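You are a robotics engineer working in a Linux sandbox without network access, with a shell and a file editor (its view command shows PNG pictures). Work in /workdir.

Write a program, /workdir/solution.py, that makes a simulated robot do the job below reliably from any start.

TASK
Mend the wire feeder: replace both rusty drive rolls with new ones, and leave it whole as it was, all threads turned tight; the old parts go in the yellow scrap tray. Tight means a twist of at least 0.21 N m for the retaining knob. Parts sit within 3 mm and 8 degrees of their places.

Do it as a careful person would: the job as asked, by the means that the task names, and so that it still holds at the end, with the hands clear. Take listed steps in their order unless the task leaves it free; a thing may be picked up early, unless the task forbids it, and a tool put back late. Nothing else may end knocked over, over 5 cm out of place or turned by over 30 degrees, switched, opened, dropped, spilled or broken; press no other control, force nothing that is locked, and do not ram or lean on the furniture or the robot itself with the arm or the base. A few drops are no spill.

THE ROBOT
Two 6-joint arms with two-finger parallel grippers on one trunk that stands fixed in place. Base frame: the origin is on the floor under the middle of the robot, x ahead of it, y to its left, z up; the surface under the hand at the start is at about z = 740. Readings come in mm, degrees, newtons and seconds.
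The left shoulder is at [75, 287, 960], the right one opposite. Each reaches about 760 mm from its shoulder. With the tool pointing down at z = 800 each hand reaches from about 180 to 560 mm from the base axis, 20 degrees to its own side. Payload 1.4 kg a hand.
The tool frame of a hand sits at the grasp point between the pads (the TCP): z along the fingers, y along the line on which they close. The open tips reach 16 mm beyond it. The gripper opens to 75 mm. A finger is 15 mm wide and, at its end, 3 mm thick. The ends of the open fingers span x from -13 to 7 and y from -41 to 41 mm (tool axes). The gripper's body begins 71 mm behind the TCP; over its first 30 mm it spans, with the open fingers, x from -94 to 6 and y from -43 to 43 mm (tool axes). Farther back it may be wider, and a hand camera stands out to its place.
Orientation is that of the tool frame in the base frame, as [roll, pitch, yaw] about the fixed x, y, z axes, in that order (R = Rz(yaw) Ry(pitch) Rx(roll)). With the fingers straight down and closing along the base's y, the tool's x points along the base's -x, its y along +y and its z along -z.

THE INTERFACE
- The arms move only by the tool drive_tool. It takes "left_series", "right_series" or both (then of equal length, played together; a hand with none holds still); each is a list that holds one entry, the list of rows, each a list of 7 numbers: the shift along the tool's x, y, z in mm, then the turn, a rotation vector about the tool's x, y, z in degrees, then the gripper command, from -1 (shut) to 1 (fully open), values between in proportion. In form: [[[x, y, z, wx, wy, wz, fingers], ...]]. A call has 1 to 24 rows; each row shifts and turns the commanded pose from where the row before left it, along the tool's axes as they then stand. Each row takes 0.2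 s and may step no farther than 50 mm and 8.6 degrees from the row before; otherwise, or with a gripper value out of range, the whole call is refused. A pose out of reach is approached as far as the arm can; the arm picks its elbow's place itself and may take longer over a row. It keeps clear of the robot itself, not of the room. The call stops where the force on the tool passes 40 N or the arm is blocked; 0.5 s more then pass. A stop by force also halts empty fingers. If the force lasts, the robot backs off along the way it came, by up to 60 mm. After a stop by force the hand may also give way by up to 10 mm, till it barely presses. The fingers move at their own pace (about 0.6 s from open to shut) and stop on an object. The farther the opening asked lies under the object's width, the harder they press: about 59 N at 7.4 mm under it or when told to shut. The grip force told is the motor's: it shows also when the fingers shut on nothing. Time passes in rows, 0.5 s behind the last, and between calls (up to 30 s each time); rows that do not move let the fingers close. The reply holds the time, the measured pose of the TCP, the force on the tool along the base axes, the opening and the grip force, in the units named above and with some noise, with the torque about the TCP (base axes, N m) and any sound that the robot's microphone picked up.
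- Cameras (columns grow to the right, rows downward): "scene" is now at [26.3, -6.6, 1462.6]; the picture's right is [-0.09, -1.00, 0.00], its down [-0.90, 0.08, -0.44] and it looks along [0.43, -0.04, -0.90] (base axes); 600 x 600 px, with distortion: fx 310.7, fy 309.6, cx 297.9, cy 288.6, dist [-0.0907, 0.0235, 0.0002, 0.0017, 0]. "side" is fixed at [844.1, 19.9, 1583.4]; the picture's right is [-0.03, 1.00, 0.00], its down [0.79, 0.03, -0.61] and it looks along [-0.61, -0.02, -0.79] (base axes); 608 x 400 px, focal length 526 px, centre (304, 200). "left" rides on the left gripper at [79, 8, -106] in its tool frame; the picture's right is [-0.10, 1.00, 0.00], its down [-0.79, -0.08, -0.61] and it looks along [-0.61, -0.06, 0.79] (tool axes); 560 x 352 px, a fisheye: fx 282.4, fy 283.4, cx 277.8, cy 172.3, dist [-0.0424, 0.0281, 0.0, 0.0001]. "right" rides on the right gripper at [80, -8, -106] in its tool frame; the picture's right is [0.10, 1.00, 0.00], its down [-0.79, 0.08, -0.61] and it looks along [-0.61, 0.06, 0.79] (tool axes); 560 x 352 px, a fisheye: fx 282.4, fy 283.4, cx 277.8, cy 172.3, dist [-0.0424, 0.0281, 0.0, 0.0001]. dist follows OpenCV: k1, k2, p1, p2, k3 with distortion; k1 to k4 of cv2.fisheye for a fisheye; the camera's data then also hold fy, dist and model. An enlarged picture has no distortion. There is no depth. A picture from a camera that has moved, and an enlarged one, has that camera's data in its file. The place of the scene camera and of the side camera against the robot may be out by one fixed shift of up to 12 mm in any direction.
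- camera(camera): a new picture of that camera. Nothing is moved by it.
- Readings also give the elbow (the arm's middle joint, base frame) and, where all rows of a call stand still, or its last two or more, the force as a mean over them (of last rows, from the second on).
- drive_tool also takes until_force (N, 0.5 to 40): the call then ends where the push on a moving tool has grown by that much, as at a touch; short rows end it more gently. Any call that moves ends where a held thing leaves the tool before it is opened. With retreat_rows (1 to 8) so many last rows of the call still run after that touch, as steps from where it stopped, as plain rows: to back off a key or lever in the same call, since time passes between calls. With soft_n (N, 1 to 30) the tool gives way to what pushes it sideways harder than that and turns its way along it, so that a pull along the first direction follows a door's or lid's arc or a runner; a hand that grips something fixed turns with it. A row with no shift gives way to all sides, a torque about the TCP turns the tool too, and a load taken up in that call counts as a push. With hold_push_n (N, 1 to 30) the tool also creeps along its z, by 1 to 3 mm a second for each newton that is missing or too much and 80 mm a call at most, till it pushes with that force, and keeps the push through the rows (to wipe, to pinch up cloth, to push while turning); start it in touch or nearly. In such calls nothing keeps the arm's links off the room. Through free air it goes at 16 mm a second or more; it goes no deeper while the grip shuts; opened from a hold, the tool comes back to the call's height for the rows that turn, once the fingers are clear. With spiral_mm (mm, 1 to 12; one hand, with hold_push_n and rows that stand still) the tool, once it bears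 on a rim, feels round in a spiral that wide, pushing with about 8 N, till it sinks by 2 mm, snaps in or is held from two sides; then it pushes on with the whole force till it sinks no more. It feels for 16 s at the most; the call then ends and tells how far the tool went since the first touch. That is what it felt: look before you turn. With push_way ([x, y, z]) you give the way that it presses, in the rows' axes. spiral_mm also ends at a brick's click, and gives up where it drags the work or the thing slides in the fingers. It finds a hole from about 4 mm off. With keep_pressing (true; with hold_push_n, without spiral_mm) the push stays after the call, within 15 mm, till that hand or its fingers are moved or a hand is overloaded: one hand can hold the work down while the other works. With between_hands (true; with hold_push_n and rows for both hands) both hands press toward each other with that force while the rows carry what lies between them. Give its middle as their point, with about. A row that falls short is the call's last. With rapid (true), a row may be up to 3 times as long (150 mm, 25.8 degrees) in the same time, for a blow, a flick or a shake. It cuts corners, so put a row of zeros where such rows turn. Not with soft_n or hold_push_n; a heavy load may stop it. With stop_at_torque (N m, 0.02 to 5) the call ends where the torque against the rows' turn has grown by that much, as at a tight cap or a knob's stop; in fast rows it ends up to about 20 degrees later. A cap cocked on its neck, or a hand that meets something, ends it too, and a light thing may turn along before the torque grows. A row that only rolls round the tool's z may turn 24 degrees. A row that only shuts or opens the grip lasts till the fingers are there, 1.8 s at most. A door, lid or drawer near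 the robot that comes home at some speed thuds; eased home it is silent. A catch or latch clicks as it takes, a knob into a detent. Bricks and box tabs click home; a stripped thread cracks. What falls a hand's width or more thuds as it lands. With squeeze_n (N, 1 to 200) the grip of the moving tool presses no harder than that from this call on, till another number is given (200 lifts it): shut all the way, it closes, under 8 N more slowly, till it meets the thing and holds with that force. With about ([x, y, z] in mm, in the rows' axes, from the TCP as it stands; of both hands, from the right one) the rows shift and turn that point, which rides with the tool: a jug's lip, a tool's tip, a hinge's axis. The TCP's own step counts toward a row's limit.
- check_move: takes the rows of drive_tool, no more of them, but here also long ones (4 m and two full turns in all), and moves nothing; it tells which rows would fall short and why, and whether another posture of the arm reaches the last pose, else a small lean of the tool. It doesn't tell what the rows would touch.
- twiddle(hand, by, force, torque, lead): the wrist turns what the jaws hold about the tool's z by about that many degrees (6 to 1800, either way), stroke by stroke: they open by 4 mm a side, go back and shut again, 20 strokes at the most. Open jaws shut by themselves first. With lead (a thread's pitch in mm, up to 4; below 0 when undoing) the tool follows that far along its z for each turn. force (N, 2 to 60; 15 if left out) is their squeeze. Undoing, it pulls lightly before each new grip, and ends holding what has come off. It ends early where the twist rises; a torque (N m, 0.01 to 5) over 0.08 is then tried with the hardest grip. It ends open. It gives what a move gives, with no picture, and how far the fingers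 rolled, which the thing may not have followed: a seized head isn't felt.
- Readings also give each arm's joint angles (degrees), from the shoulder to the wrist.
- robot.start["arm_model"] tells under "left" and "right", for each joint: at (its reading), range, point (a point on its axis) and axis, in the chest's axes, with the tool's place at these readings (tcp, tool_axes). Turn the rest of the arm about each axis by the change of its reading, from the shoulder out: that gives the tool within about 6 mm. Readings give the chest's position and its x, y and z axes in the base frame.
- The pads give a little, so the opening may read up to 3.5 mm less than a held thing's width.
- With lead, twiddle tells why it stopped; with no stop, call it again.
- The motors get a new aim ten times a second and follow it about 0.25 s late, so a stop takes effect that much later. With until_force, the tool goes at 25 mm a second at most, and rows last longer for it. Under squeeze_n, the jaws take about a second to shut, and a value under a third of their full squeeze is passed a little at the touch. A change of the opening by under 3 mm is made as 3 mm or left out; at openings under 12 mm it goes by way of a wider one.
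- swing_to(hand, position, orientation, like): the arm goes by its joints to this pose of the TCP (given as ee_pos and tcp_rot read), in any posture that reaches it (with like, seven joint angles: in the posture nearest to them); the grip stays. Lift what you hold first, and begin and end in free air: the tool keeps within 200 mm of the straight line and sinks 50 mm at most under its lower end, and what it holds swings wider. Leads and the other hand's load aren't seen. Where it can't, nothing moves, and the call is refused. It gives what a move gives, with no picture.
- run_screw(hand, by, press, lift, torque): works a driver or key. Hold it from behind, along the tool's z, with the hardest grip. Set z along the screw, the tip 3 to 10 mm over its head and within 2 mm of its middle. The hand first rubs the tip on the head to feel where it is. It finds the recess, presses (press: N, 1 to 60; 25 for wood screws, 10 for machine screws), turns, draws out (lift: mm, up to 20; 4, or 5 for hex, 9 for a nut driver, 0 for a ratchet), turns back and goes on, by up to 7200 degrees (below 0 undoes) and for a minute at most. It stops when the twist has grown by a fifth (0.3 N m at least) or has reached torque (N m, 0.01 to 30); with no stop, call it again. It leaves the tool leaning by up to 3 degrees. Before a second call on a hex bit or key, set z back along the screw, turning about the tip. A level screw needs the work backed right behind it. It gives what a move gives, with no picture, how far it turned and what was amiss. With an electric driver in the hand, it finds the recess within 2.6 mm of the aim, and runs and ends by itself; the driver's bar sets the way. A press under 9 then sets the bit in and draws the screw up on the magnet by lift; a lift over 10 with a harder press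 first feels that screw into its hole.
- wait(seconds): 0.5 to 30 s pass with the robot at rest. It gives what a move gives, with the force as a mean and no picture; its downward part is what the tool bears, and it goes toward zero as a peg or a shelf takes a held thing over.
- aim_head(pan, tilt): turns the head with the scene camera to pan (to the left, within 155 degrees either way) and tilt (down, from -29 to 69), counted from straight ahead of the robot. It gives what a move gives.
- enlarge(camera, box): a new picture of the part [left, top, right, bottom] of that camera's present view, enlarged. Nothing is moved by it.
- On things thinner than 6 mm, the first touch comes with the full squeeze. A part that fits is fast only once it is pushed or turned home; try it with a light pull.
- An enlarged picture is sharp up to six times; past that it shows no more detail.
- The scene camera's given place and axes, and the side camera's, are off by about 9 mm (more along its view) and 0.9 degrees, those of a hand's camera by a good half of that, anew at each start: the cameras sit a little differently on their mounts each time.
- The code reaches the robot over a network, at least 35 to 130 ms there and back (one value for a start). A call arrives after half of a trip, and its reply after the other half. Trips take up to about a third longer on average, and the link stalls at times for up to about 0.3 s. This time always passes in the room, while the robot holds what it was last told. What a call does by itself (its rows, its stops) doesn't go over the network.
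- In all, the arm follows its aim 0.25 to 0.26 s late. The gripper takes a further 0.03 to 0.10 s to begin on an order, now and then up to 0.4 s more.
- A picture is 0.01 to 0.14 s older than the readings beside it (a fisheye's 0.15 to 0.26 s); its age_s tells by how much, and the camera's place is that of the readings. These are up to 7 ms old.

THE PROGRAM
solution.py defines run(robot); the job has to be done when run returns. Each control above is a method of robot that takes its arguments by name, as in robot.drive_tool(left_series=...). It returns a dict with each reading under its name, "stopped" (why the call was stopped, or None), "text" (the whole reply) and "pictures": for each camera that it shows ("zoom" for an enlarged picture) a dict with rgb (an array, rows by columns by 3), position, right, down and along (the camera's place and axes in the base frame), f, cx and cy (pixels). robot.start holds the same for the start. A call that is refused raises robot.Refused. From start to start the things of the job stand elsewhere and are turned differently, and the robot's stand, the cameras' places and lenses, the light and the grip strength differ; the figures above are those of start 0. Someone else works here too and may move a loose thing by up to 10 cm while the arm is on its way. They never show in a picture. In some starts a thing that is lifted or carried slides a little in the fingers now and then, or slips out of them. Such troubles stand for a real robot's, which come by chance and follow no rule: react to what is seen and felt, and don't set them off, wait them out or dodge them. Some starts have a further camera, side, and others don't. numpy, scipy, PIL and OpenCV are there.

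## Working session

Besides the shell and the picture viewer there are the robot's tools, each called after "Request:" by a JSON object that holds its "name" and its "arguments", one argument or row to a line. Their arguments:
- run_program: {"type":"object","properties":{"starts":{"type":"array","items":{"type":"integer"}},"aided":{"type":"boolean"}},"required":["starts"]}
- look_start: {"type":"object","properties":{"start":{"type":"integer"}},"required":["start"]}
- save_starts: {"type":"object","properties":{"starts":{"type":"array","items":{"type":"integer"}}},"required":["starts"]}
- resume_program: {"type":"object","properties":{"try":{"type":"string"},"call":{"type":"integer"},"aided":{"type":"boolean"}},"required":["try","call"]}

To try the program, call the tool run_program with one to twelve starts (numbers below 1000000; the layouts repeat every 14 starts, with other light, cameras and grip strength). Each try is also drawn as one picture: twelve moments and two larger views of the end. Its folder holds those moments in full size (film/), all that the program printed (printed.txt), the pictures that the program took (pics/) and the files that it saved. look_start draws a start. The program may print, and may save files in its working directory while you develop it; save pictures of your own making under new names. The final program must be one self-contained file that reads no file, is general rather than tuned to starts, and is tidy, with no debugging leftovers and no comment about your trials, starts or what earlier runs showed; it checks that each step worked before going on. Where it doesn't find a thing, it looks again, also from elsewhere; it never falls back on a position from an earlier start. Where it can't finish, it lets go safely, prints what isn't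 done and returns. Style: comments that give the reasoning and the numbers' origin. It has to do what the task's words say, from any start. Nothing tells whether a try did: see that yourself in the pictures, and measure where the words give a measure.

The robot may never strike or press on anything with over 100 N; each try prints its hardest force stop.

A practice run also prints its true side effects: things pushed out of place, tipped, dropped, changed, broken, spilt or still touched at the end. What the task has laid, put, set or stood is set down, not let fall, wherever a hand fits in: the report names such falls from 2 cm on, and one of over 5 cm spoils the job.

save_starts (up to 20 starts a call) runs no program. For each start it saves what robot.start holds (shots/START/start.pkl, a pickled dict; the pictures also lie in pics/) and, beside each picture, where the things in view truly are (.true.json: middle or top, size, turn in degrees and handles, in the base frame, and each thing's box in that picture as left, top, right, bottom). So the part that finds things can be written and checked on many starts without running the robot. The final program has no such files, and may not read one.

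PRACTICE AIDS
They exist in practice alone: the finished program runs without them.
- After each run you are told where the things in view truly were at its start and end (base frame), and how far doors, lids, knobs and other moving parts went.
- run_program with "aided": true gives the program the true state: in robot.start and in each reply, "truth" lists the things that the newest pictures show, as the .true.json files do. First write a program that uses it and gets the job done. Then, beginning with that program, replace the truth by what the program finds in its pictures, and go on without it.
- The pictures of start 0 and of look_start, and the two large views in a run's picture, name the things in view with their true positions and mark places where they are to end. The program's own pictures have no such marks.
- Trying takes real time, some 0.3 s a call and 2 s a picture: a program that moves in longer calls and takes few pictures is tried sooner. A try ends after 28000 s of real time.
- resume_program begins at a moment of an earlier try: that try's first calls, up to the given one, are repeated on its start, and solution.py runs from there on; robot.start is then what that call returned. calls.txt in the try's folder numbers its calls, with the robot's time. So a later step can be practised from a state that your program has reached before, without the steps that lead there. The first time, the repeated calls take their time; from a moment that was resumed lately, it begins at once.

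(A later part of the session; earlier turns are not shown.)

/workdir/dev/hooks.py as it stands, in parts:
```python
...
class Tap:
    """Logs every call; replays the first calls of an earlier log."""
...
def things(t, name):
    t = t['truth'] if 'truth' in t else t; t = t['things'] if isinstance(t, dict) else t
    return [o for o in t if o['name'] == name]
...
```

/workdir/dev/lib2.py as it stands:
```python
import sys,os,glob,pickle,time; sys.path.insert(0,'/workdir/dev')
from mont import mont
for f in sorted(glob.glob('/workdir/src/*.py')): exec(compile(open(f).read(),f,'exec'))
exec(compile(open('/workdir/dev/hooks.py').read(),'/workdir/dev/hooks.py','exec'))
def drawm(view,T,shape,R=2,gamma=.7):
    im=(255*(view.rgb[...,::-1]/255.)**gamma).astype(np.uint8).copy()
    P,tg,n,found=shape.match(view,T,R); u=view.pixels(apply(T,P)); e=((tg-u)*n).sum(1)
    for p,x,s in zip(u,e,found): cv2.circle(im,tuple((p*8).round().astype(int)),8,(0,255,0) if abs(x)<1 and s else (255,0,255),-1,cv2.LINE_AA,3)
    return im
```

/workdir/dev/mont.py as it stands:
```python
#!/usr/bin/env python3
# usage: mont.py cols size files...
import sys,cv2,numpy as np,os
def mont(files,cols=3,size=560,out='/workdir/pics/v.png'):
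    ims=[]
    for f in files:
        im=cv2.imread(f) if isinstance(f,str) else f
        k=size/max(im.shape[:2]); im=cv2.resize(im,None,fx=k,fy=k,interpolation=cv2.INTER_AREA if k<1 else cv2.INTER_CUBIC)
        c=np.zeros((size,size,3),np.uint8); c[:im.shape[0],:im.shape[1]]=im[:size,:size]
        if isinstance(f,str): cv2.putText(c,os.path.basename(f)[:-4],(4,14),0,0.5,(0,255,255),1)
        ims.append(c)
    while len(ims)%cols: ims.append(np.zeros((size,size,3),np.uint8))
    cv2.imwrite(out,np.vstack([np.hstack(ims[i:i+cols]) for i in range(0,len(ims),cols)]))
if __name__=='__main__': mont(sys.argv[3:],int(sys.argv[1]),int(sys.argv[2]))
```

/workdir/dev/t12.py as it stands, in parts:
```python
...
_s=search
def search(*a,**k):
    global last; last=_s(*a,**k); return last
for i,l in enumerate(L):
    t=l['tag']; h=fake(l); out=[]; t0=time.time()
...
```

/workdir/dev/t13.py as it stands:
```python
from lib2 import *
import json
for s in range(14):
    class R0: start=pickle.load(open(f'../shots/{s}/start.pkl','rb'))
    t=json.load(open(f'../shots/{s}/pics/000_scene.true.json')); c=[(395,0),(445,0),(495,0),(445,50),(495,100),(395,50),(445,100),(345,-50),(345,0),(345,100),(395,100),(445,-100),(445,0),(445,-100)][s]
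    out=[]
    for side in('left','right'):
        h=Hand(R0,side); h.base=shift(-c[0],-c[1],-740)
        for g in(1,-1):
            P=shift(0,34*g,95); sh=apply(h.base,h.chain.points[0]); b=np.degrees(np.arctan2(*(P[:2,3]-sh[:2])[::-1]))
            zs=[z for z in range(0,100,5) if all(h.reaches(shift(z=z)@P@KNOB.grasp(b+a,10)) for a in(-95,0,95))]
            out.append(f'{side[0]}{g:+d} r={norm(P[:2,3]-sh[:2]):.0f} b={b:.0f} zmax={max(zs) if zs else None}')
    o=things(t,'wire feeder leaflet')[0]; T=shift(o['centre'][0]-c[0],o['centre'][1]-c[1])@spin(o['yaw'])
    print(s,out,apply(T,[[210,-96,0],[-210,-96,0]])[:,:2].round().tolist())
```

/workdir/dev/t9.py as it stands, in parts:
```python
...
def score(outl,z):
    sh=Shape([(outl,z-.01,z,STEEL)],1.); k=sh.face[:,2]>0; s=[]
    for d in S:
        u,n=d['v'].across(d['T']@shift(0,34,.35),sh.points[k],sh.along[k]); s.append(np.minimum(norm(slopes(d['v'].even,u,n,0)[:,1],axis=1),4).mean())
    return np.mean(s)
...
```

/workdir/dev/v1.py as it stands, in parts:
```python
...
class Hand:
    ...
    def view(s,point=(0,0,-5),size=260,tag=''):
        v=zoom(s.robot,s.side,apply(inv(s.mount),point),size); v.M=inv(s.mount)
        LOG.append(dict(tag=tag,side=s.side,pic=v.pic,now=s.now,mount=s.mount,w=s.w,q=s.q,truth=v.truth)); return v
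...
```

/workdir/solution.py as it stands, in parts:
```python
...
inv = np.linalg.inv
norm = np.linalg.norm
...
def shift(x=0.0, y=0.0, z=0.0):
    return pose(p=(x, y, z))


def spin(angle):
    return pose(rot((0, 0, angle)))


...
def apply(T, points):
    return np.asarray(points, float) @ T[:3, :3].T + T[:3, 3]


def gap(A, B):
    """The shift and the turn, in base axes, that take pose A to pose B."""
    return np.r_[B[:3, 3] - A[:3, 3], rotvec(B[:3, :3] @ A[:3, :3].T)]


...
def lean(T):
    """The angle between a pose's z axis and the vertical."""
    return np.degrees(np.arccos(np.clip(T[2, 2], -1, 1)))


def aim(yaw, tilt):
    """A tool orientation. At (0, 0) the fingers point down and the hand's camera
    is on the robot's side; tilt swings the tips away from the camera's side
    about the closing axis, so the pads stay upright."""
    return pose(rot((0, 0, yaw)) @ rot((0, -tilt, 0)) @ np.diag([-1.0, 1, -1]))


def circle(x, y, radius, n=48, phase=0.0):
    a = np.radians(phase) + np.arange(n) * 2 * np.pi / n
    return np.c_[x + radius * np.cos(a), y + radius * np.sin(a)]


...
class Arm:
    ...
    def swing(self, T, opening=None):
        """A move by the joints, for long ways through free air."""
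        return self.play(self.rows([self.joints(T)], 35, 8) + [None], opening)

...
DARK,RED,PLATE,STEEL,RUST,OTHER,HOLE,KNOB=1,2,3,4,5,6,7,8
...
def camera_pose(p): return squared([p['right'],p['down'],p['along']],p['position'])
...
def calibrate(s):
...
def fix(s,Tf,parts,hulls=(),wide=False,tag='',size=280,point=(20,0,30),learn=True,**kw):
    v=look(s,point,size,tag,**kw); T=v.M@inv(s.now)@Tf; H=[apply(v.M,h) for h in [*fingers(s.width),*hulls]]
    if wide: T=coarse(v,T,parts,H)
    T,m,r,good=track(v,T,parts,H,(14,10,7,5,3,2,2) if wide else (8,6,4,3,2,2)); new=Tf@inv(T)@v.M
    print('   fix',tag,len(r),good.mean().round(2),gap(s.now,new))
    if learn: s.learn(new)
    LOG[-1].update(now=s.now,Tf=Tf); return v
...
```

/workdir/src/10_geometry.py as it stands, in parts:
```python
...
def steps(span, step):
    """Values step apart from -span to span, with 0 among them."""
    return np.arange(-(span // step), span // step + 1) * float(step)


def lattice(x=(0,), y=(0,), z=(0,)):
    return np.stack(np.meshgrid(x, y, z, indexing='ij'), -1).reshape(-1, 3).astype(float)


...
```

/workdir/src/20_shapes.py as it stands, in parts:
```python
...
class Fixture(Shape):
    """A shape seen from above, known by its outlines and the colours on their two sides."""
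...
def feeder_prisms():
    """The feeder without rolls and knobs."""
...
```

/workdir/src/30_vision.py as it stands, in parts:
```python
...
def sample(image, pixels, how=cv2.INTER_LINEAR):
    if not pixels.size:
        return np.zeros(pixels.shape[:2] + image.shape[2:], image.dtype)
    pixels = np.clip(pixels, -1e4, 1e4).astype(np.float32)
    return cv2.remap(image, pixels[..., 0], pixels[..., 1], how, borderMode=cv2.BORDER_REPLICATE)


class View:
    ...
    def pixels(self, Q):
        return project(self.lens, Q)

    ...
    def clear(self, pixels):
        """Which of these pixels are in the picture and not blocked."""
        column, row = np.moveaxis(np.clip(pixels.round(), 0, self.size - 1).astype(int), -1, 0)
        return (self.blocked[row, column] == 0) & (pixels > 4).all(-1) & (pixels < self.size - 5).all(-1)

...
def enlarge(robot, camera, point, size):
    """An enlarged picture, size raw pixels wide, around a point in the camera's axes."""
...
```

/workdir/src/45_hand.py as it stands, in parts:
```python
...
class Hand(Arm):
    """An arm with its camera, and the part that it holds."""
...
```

View /workdir/pics/v.png

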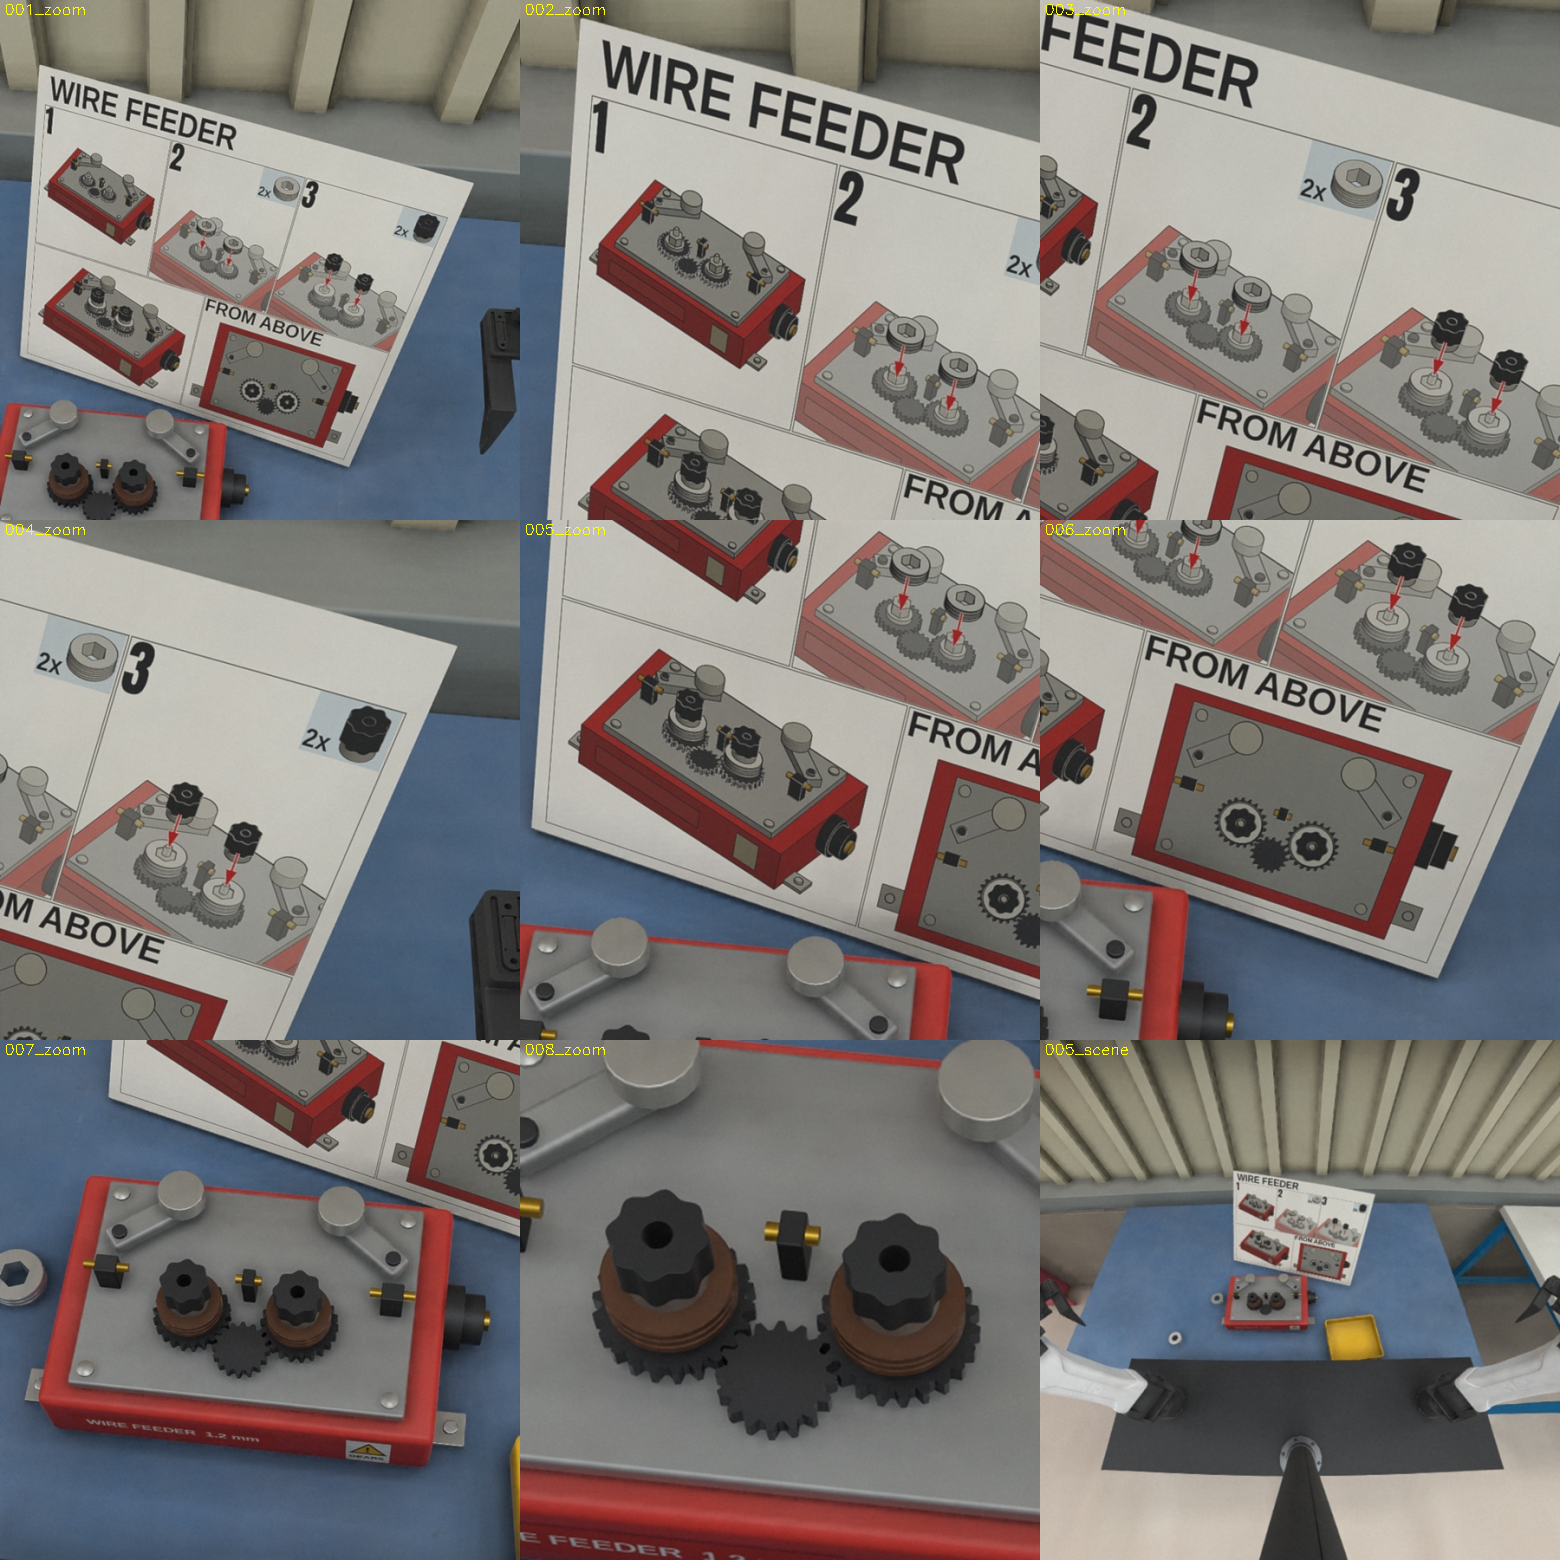

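```bash
cd /workdir/dev; python3 - <<'EOF'
s=open('t12.py').read()
s=s.replace("def search(*a,**k):\n    global last; last=_s(*a,**k); return last","def search(*a,**k):\n    global last; last=_s(*a,**k); return last\nimport lib2; lib2.search=search")
open('t12.py','w').write(s)
s=open('t13.py').read()
s=s.replace("o=things(t,'wire feeder leaflet')[0];","o=(things(t,'wire feeder leaflet')+[dict(centre=[0,0],yaw=0)])[0];")
open('t13.py','w').write(s)
EOF
python3 t12.py; python3 t13.py
```

```text
2 close [[0.73, 0.0, 0.6, 0.7, 0.6, 45.0], [0.73, 0.0, 0.6, 0.7, 0.6, 45.0], [0.73, 0.0, 0.6, 0.7, 0.6, 45.0]] 0.4
4 close [[0.78, -0.2, -0.1, 0.3, 0.7, 44.8], [0.78, -0.2, -0.1, 0.3, 0.7, 44.8], [0.78, -0.2, -0.1, 0.3, 0.7, 44.8]] 0.3
6 close [[0.79, -0.5, -0.0, 0.1, 2.2, 0.1], [0.79, -0.5, -0.0, 0.1, 2.2, 0.2], [0.78, -0.5, -0.0, 0.1, 2.2, 0.1]] 0.4
7 heldknob [[0.7, -0.5, 0.1, 11.6, -1.0, 2.9, -0.1], [0.68, -0.5, 0.1, 11.5, -1.0, 2.9, -0.1], [0.69, -0.5, 0.1, 11.5, -1.0, 2.9, -0.1]] 0.1
9 heldknob [[0.67, -0.4, 0.1, 11.5, -1.0, 2.9, -0.2], [0.68, -0.4, 0.1, 11.5, -1.0, 2.9, -0.2], [0.67, -0.4, 0.1, 11.5, -1.0, 2.9, -0.3]] 0.1
10 heldknob [[0.6, -0.4, 0.0, 11.5, -0.8, 2.8, -0.1], [0.6, -0.5, 0.0, 11.5, -0.8, 2.8, -0.1], [0.59, -0.5, 0.0, 11.5, -0.8, 2.8, -0.1]] 0.3
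11 parked [[0.78, -0.2, 1.7, 0.1, 2.3, 0.4], [0.78, -0.2, 1.7, 0.1, 2.3, 0.4], [0.78, -0.2, 1.7, 0.1, 2.3, 0.4]] 0.4
12 parked [[0.0, -10.7, -15.2, -6.3, 0.0, 45.0], [0.0, -16.8, -4.9, -8.8, 0.0, 45.0], [0.0, -18.3, -9.9, -4.3, 0.0, 45.0]] 0.3
14 studc [[0.84, 0.1, -0.0, 0.0, 2.0, 0.1], [0.84, 0.1, -0.0, 0.0, 2.0, 0.1], [0.84, 0.1, -0.0, 0.0, 2.0, 59.7]] 0.5
16 heldroll [[0.86, -3.7, -0.1, 10.2, 3.4, 1.4, 14.3], [0.86, -3.7, -0.0, 10.2, 3.4, 1.4, 14.4], [0.85, -3.7, -0.0, 10.2, 3.4, 1.4, 14.4]] 0.4
17 heldroll [[0.89, -3.7, -0.1, 10.2, 3.5, 1.4, 14.6], [0.87, -3.7, -0.1, 10.2, 3.5, 1.4, 14.5], [0.87, -3.7, -0.1, 10.2, 3.5, 1.4, 14.6]] 0.2
18 rustytable [[0.83, 1.1, -0.9, 0.3, 1.9, 22.8], [0.83, 1.1, -0.9, 0.3, 1.9, 22.8], [0.83, 1.1, -0.9, 0.3, 1.9, 22.8]] 0.5
29 newtable [[0.76, -1.4, -0.1, 0.8, 0.4, 20.9], [0.77, -1.4, -0.1, 0.7, 0.4, 21.0], [0.75, -1.3, -0.1, 0.6, 0.4, 21.0]] 0.4
30 newtable [[0.85, -1.6, -0.2, -0.5, 0.5, 20.9], [0.85, -1.6, -0.2, -0.5, 0.5, 20.9], [0.85, -1.6, -0.2, -0.5, 0.5, 20.9]] 0.5
31 newtable [[0.91, -1.7, -0.7, -0.7, 0.5, 20.9], [0.91, -1.7, -0.7, -0.7, 0.5, 20.9], [0.9, -1.7, -0.7, -0.7, 0.5, 20.8]] 0.5
32 heldnew [[0.9, -0.0, -0.0, 13.3, 2.8, 0.3, 17.0], [0.9, -0.0, -0.0, 13.3, 2.8, 0.3, 17.0], [0.89, -0.0, -0.0, 13.3, 2.8, 0.3, 17.0]] 0.2
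33 heldnew [[0.85, -0.0, -0.0, 13.3, 2.9, 0.2, 17.0], [0.85, -0.0, -0.0, 13.3, 2.9, 0.2, 17.0], [0.85, -0.1, -0.0, 13.3, 2.9, 0.2, 17.0]] 0.2
34 heldnew [[0.86, -0.0, -0.0, 13.2, 2.8, 0.3, 16.9], [0.86, -0.0, -0.0, 13.2, 2.8, 0.3, 16.9], [0.86, -0.0, -0.0, 13.2, 2.8, 0.3, 16.9]] 0.2
0 ['l+1 r=428 b=-38 zmax=95', 'l-1 r=473 b=-45 zmax=80', 'r+1 r=473 b=45 zmax=80', 'r-1 r=428 b=38 zmax=95'] [[149.0, -110.0], [149.0, 310.0]]
1 ['l+1 r=468 b=-35 zmax=85', 'l-1 r=510 b=-41 zmax=20', 'r+1 r=510 b=41 zmax=20', 'r-1 r=468 b=35 zmax=85'] [[-235.0, -96.0], [-655.0, -96.0]]
2 ['l+1 r=510 b=-31 zmax=20', 'l-1 r=548 b=-38 zmax=None', 'r+1 r=548 b=38 zmax=None', 'r-1 r=510 b=31 zmax=20'] [[-285.0, -96.0], [-705.0, -96.0]]
3 ['l+1 r=442 b=-29 zmax=95', 'l-1 r=478 b=-36 zmax=70', 'r+1 r=544 b=45 zmax=None', 'r-1 r=498 b=39 zmax=45'] [[156.0, -170.0], [113.0, 248.0]]
4 ['l+1 r=466 b=-21 zmax=85', 'l-1 r=494 b=-28 zmax=50', 'r+1 r=614 b=45 zmax=None', 'r-1 r=569 b=40 zmax=None'] [[-285.0, -196.0], [-705.0, -196.0]]
5 ['l+1 r=399 b=-33 zmax=95', 'l-1 r=439 b=-40 zmax=95', 'r+1 r=510 b=49 zmax=20', 'r-1 r=461 b=43 zmax=90'] [[86.0, -257.0], [174.0, 153.0]]
6 ['l+1 r=419 b=-23 zmax=95', 'l-1 r=451 b=-31 zmax=95', 'r+1 r=580 b=48 zmax=None', 'r-1 r=531 b=44 zmax=None'] [[158.0, -122.0], [150.0, 298.0]]
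7 ['l+1 r=425 b=-48 zmax=95', 'l-1 r=478 b=-53 zmax=70', 'r+1 r=402 b=45 zmax=95', 'r-1 r=358 b=37 zmax=95'] [[202.0, -163.0], [107.0, 246.0]]
8 ['l+1 r=390 b=-43 zmax=95', 'l-1 r=439 b=-50 zmax=95', 'r+1 r=439 b=50 zmax=95', 'r-1 r=390 b=43 zmax=95'] [[197.0, -146.0], [146.0, 271.0]]
9 ['l+1 r=330 b=-30 zmax=95', 'l-1 r=369 b=-39 zmax=95', 'r+1 r=519 b=57 zmax=0', 'r-1 r=464 b=52 zmax=90'] [[90.0, -271.0], [199.0, 135.0]]
10 ['l+1 r=374 b=-26 zmax=95', 'l-1 r=409 b=-35 zmax=95', 'r+1 r=548 b=52 zmax=None', 'r-1 r=496 b=48 zmax=45'] [[186.0, -108.0], [215.0, 311.0]]
11 ['l+1 r=531 b=-44 zmax=None', 'l-1 r=580 b=-48 zmax=None', 'r+1 r=450 b=31 zmax=95', 'r-1 r=419 b=23 zmax=95'] [[-235.0, 4.0], [-655.0, 4.0]]
12 ['l+1 r=468 b=-35 zmax=85', 'l-1 r=510 b=-41 zmax=20', 'r+1 r=510 b=41 zmax=20', 'r-1 r=468 b=35 zmax=85'] [[-235.0, -96.0], [-655.0, -96.0]]
13 ['l+1 r=531 b=-44 zmax=None', 'l-1 r=580 b=-48 zmax=None', 'r+1 r=451 b=31 zmax=95', 'r-1 r=419 b=23 zmax=95'] [[-235.0, 4.0], [-655.0, 4.0]]
```

```bash
cd /workdir; ls runs/011_start9/film runs/004_start7/film | head -40; python3 dev/mont.py 2 800 $(ls runs/011_start9/film/* | sed -n '3p;6p;10p;12p')
```

```text
runs/004_start7/film:
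00_0s.png
01_6s.png
02_12s.png
03_17s.png
04_24s.png
05_31s.png
06_36s.png
07_42s.png
08_48s.png
09_53s.png
10_55s.png
11_55s.png

runs/011_start9/film:
00_0s.png
01_7s.png
02_26s.png
03_38s.png
04_48s.png
05_66s.png
06_77s.png
07_94s.png
08_106s.png
09_117s.png
10_141s.png
11_155s.png
```

View /workdir/pics/v.png

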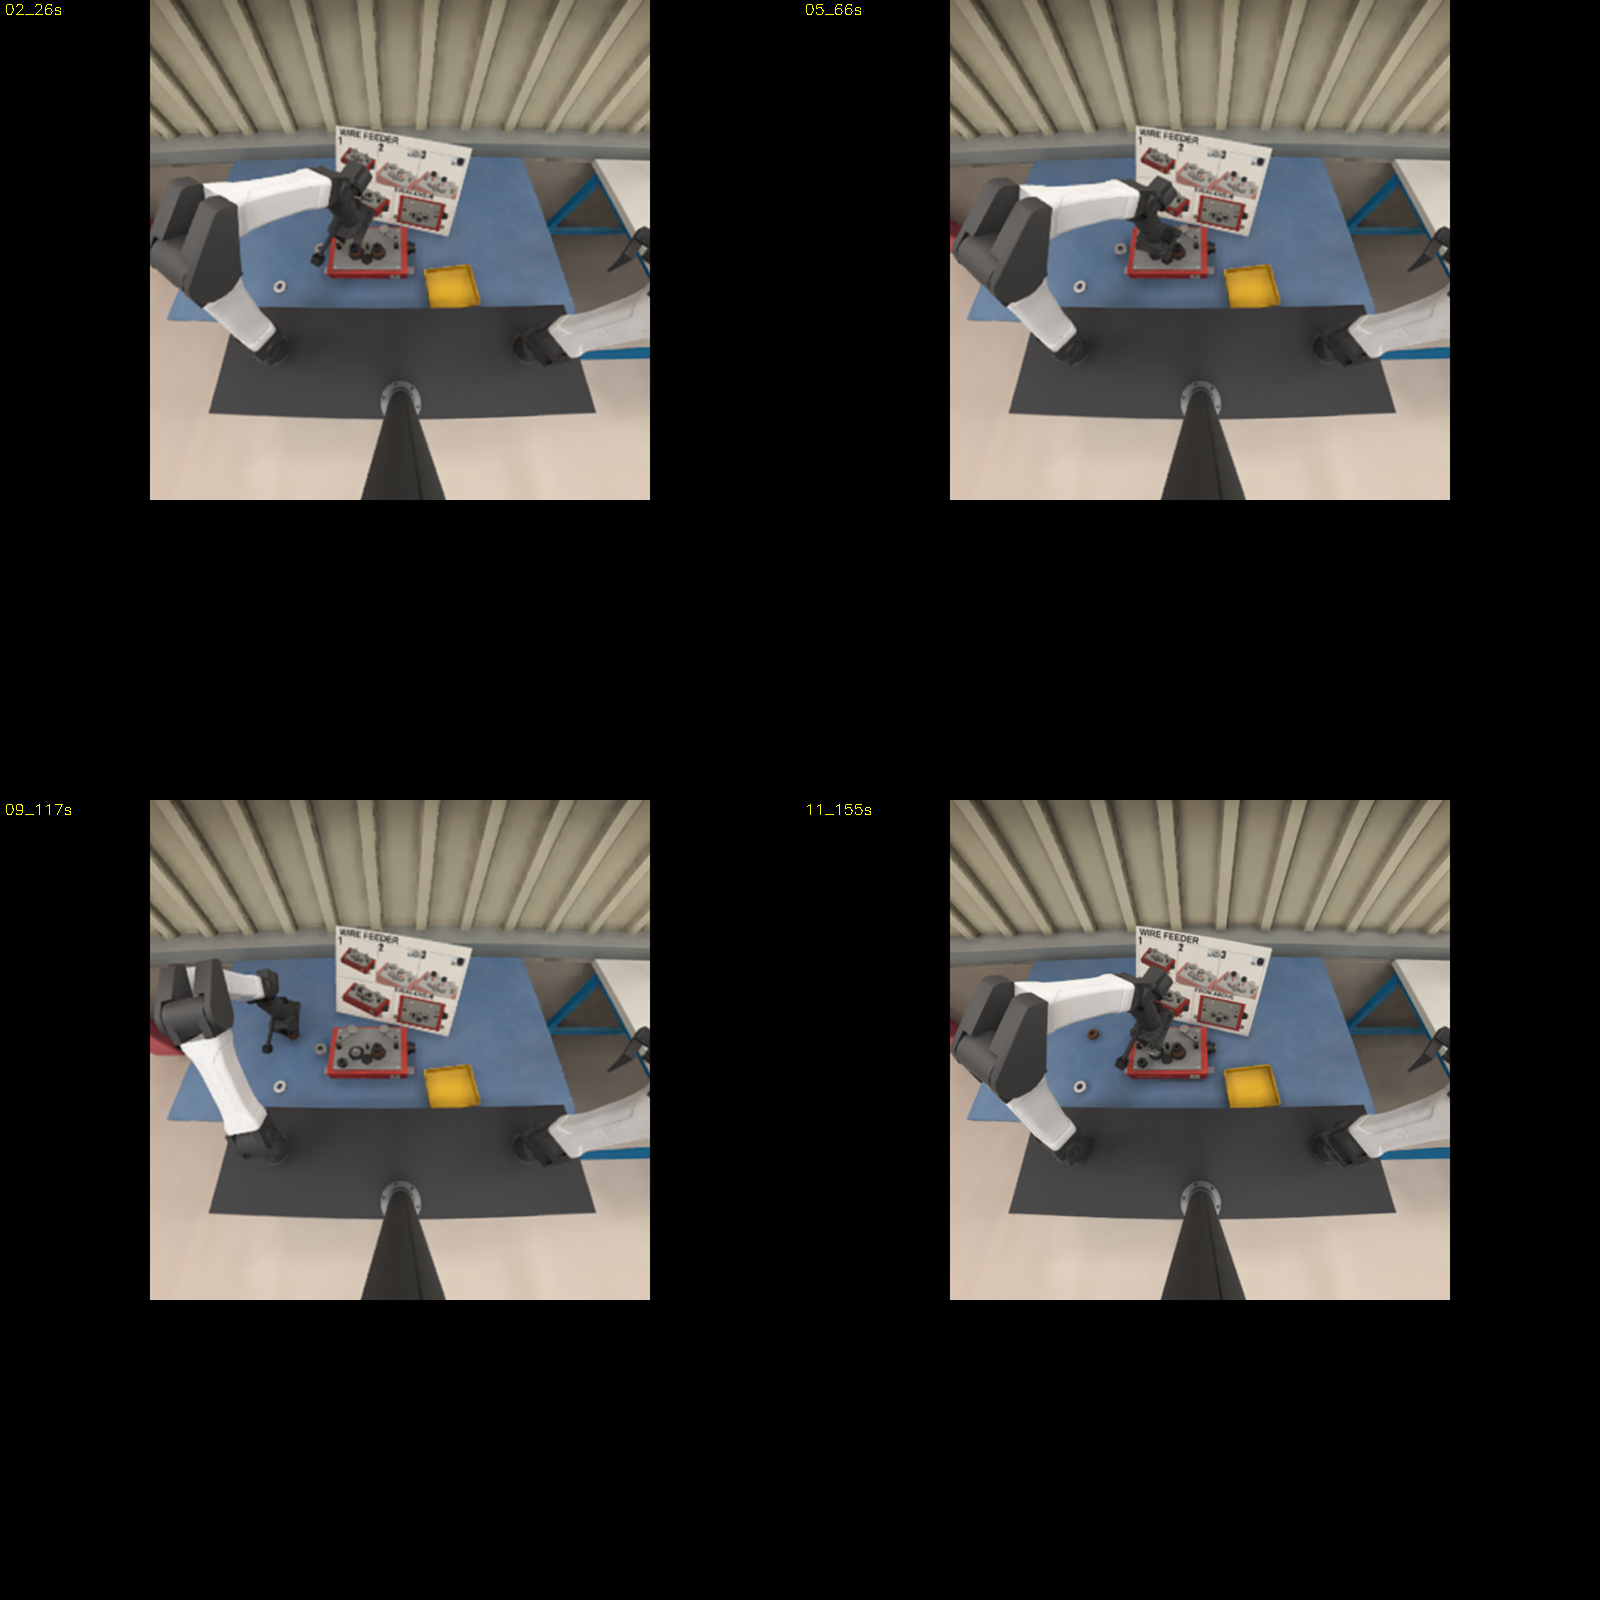

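```bash
cd /workdir; cat > src/35_table.py <<'EOF'
# ---------------------------------------------------------------- the table from above

CELL = 2.0
XS, YS = steps(400, CELL), steps(700, CELL)


def cells(points):
    """The map's rows and columns at these places."""
    index = np.round((points[..., :2] - [XS[0], YS[0]]) / CELL)
    return np.clip(index, 0, [len(XS) - 1, len(YS) - 1]).astype(np.int32)


def disc(radius):
    return cv2.getStructuringElement(cv2.MORPH_ELLIPSE, (2 * int(round(radius / CELL)) + 1,) * 2)


class Map:
    """A picture redrawn from straight above, as if all in it lay at the height z."""

    def __init__(self, view, z):
        Q = apply(inv(view.place), lattice(XS, YS, [z])).reshape(len(XS), len(YS), 3)
        self.z, self.pixels = z, view.pixels(Q)
        self.seen = view.clear(self.pixels) & (Q[..., 2] > 0.3 * norm(Q, axis=2))
        rgb = sample(view.smooth, self.pixels)
        self.light = rgb.sum(2)
        # Shares of the light, which shadows hardly change.
        self.hue = rgb / (self.light[..., None] + 30)
        r, g, b = np.moveaxis(self.hue, 2, 0)
        self.red = r - g > 0.24
        self.yellow = g - b > 0.18
        self.brown = (r - b > 0.1) & ~self.red & ~self.yellow
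        self.grey = abs(r - b) < 0.1

    def spots(self, mask, size, on, off, least):
        """The poses, best first, where mask is set on one band and not on another.

        The bands are given in mm outside the outline of a circle (size is its
        radius) or of a rectangle (size is its two sides).
        """
        mask = np.where(self.seen, mask, 0.4).astype(np.float32)
        is_round = np.isscalar(size)
        side = steps((size if is_round else norm(size) / 2) + 1.5 * max(*off, 0), CELL)
        turns, scores = [0] if is_round else np.arange(-90, 90, 3), []
        for turn in turns:
            uv = abs(apply(spin(-turn), lattice(side, side))[:, :2]).reshape(len(side), len(side), 2)
            outside = norm(uv, axis=2) - size if is_round else (uv - np.array(size) / 2).max(2)
            a, b = ((outside >= low) & (outside <= high) for low, high in (on, off))
            scores.append(cv2.filter2D(mask, -1, a / a.sum() - b / b.sum()))
        best, poses = np.max(scores, axis=0), []
        while best.max() > least and len(poses) < 8:
            i, j = np.unravel_index(best.argmax(), best.shape)
            turn = turns[np.argmax([score[i, j] for score in scores])]
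            poses.append(shift(XS[i], YS[j], self.z) @ spin(turn))
            cv2.circle(best, (int(j), int(i)), int(1.5 * np.max(size) / CELL), 0, -1)
        return poses
EOF
cat > dev/e5.py <<'EOF'
def run(robot):
    robot=Tap(robot)
    c=np.mean([k['centre'] for k in things(robot.start,'retaining knob')] or [[0,0,0]],0)
    H=[Hand(robot,s) for s in('left','right')]
    for h,g in zip(H,(1,-1)): h.swing(h.base@shift(200,540*g,960)@aim(50*g,0))
    robot.aim_head(pan=0,tilt=62); r=robot.camera(camera='scene'); c=np.mean([k['centre'] for k in things(r,'retaining knob')],0)
    Q=apply(inv(camera_pose(r['pictures']['scene'])),c+[20,0,-40]); enlarge(robot,'scene',Q,130)
    for h,g in zip(H,(1,-1)):
        h.swing(h.base@shift(300,330*g,880)@aim(20*g,0)); m=h.mount; print(h.side,h.calibrate(),gap(m,h.mount))
        if 'side' in robot.start['pictures'] and g==1:
            enlarge(robot,'side',apply(inv(camera_pose(robot.start['pictures']['side'])),[300,330,980]),220)
        robot.camera(camera=h.side)
        h.base=shift(-c[0],-c[1],-740); x,y=-apply(h.base,h.chain.points[0])[:2]; b=np.degrees(np.arctan2(y,x))
        h.swing(spin(b)@shift(-60,0,200)@aim(0,15),60)
        F=Fixture(feeder_prisms()+[p for y in(34,-34) for p in((circle(0,y,19.9),71.5,82.5,RUST),(circle(0,y,15.3,16),83,108,PLAIN))],2.5)
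        n=h.now; print(h.fix(F,40),gap(n,h.now),lean(h.now)); robot.camera(camera=h.side)
        if 'side' in robot.start['pictures'] and g==1:
            enlarge(robot,'side',apply(inv(camera_pose(robot.start['pictures']['side'])),h.reading[:3,3]+[0,0,100]),220)
        h.swing(h.base@shift(200,540*g,960)@aim(50*g,0))
EOF
cat > dev/mk.sh <<'EOF'
#!/bin/bash
# usage: mk.sh [dev runner]; without an argument builds the final file
cd /workdir
python3 - "$@" <<'PY'
import glob,sys
s='\n\n\n'.join(open(f).read().strip('\n') for f in sorted(glob.glob('src/*.py')))+'\n'
if sys.argv[1:]: s+=open('dev/hooks.py').read()+''.join(open(f).read() for f in sys.argv[1:])
compile(s,'solution.py','exec'); open('solution.py','w').write(s); print(len(s.splitlines()),'lines')
PY
EOF
chmod +x dev/mk.sh; dev/mk.sh dev/e5.py
python3 - <<'EOF'
import pickle
for s in range(14):
    r=pickle.load(open(f'/workdir/shots/{s}/start.pkl','rb')); print(s,r['left_ee_pos'],r['right_ee_pos'],r['left_tcp_rot'],'side' in r['pictures'])
EOF
```

```text
885 lines
0 [252.8, 102.8, 1031.6] [309.3, -128.2, 1002.4] [-179.4, 0.0, -179.9] True
1 [295.5, 156.2, 1002.2] [258.2, -92.7, 1002.2] [179.9, 0.3, 179.9] True
2 [254.4, 96.3, 1002.4] [308.8, -128.5, 1002.6] [-179.5, -0.2, 179.9] True
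3 [311.1, 141.1, 1026.8] [256.8, -95.6, 1002.2] [-178.0, 2.8, -179.8] True
4 [310.2, 285.5, 1002.0] [270.8, -20.2, 1002.7] [179.7, 0.2, 180.0] True
5 [321.8, 269.3, 1001.9] [265.6, -58.9, 1002.5] [-179.4, -0.1, -179.9] True
6 [328.6, 221.1, 1002.6] [270.6, -27.1, 1002.6] [179.7, 0.3, 180.0] True
7 [257.0, 97.8, 1002.1] [287.4, -171.3, 1002.5] [179.8, 0.5, -180.0] True
8 [307.7, 132.5, 1002.5] [300.0, -143.8, 1001.9] [179.7, 0.4, 179.9] True
9 [257.8, 299.7, 1001.2] [397.0, -303.8, 884.1] [179.7, -0.1, -180.0] True
10 [317.7, 236.0, 1002.2] [271.4, -18.6, 1002.9] [179.7, 0.3, 179.9] True
11 [266.4, 63.4, 1002.9] [284.6, -173.7, 1024.2] [-180.0, 0.4, 179.8] True
12 [292.9, 160.9, 1002.4] [311.2, -121.9, 1002.3] [-179.8, 0.3, 180.0] True
13 [272.1, 30.4, 1003.7] [282.6, -177.8, 1002.1] [-179.7, 0.6, 179.8] True
```

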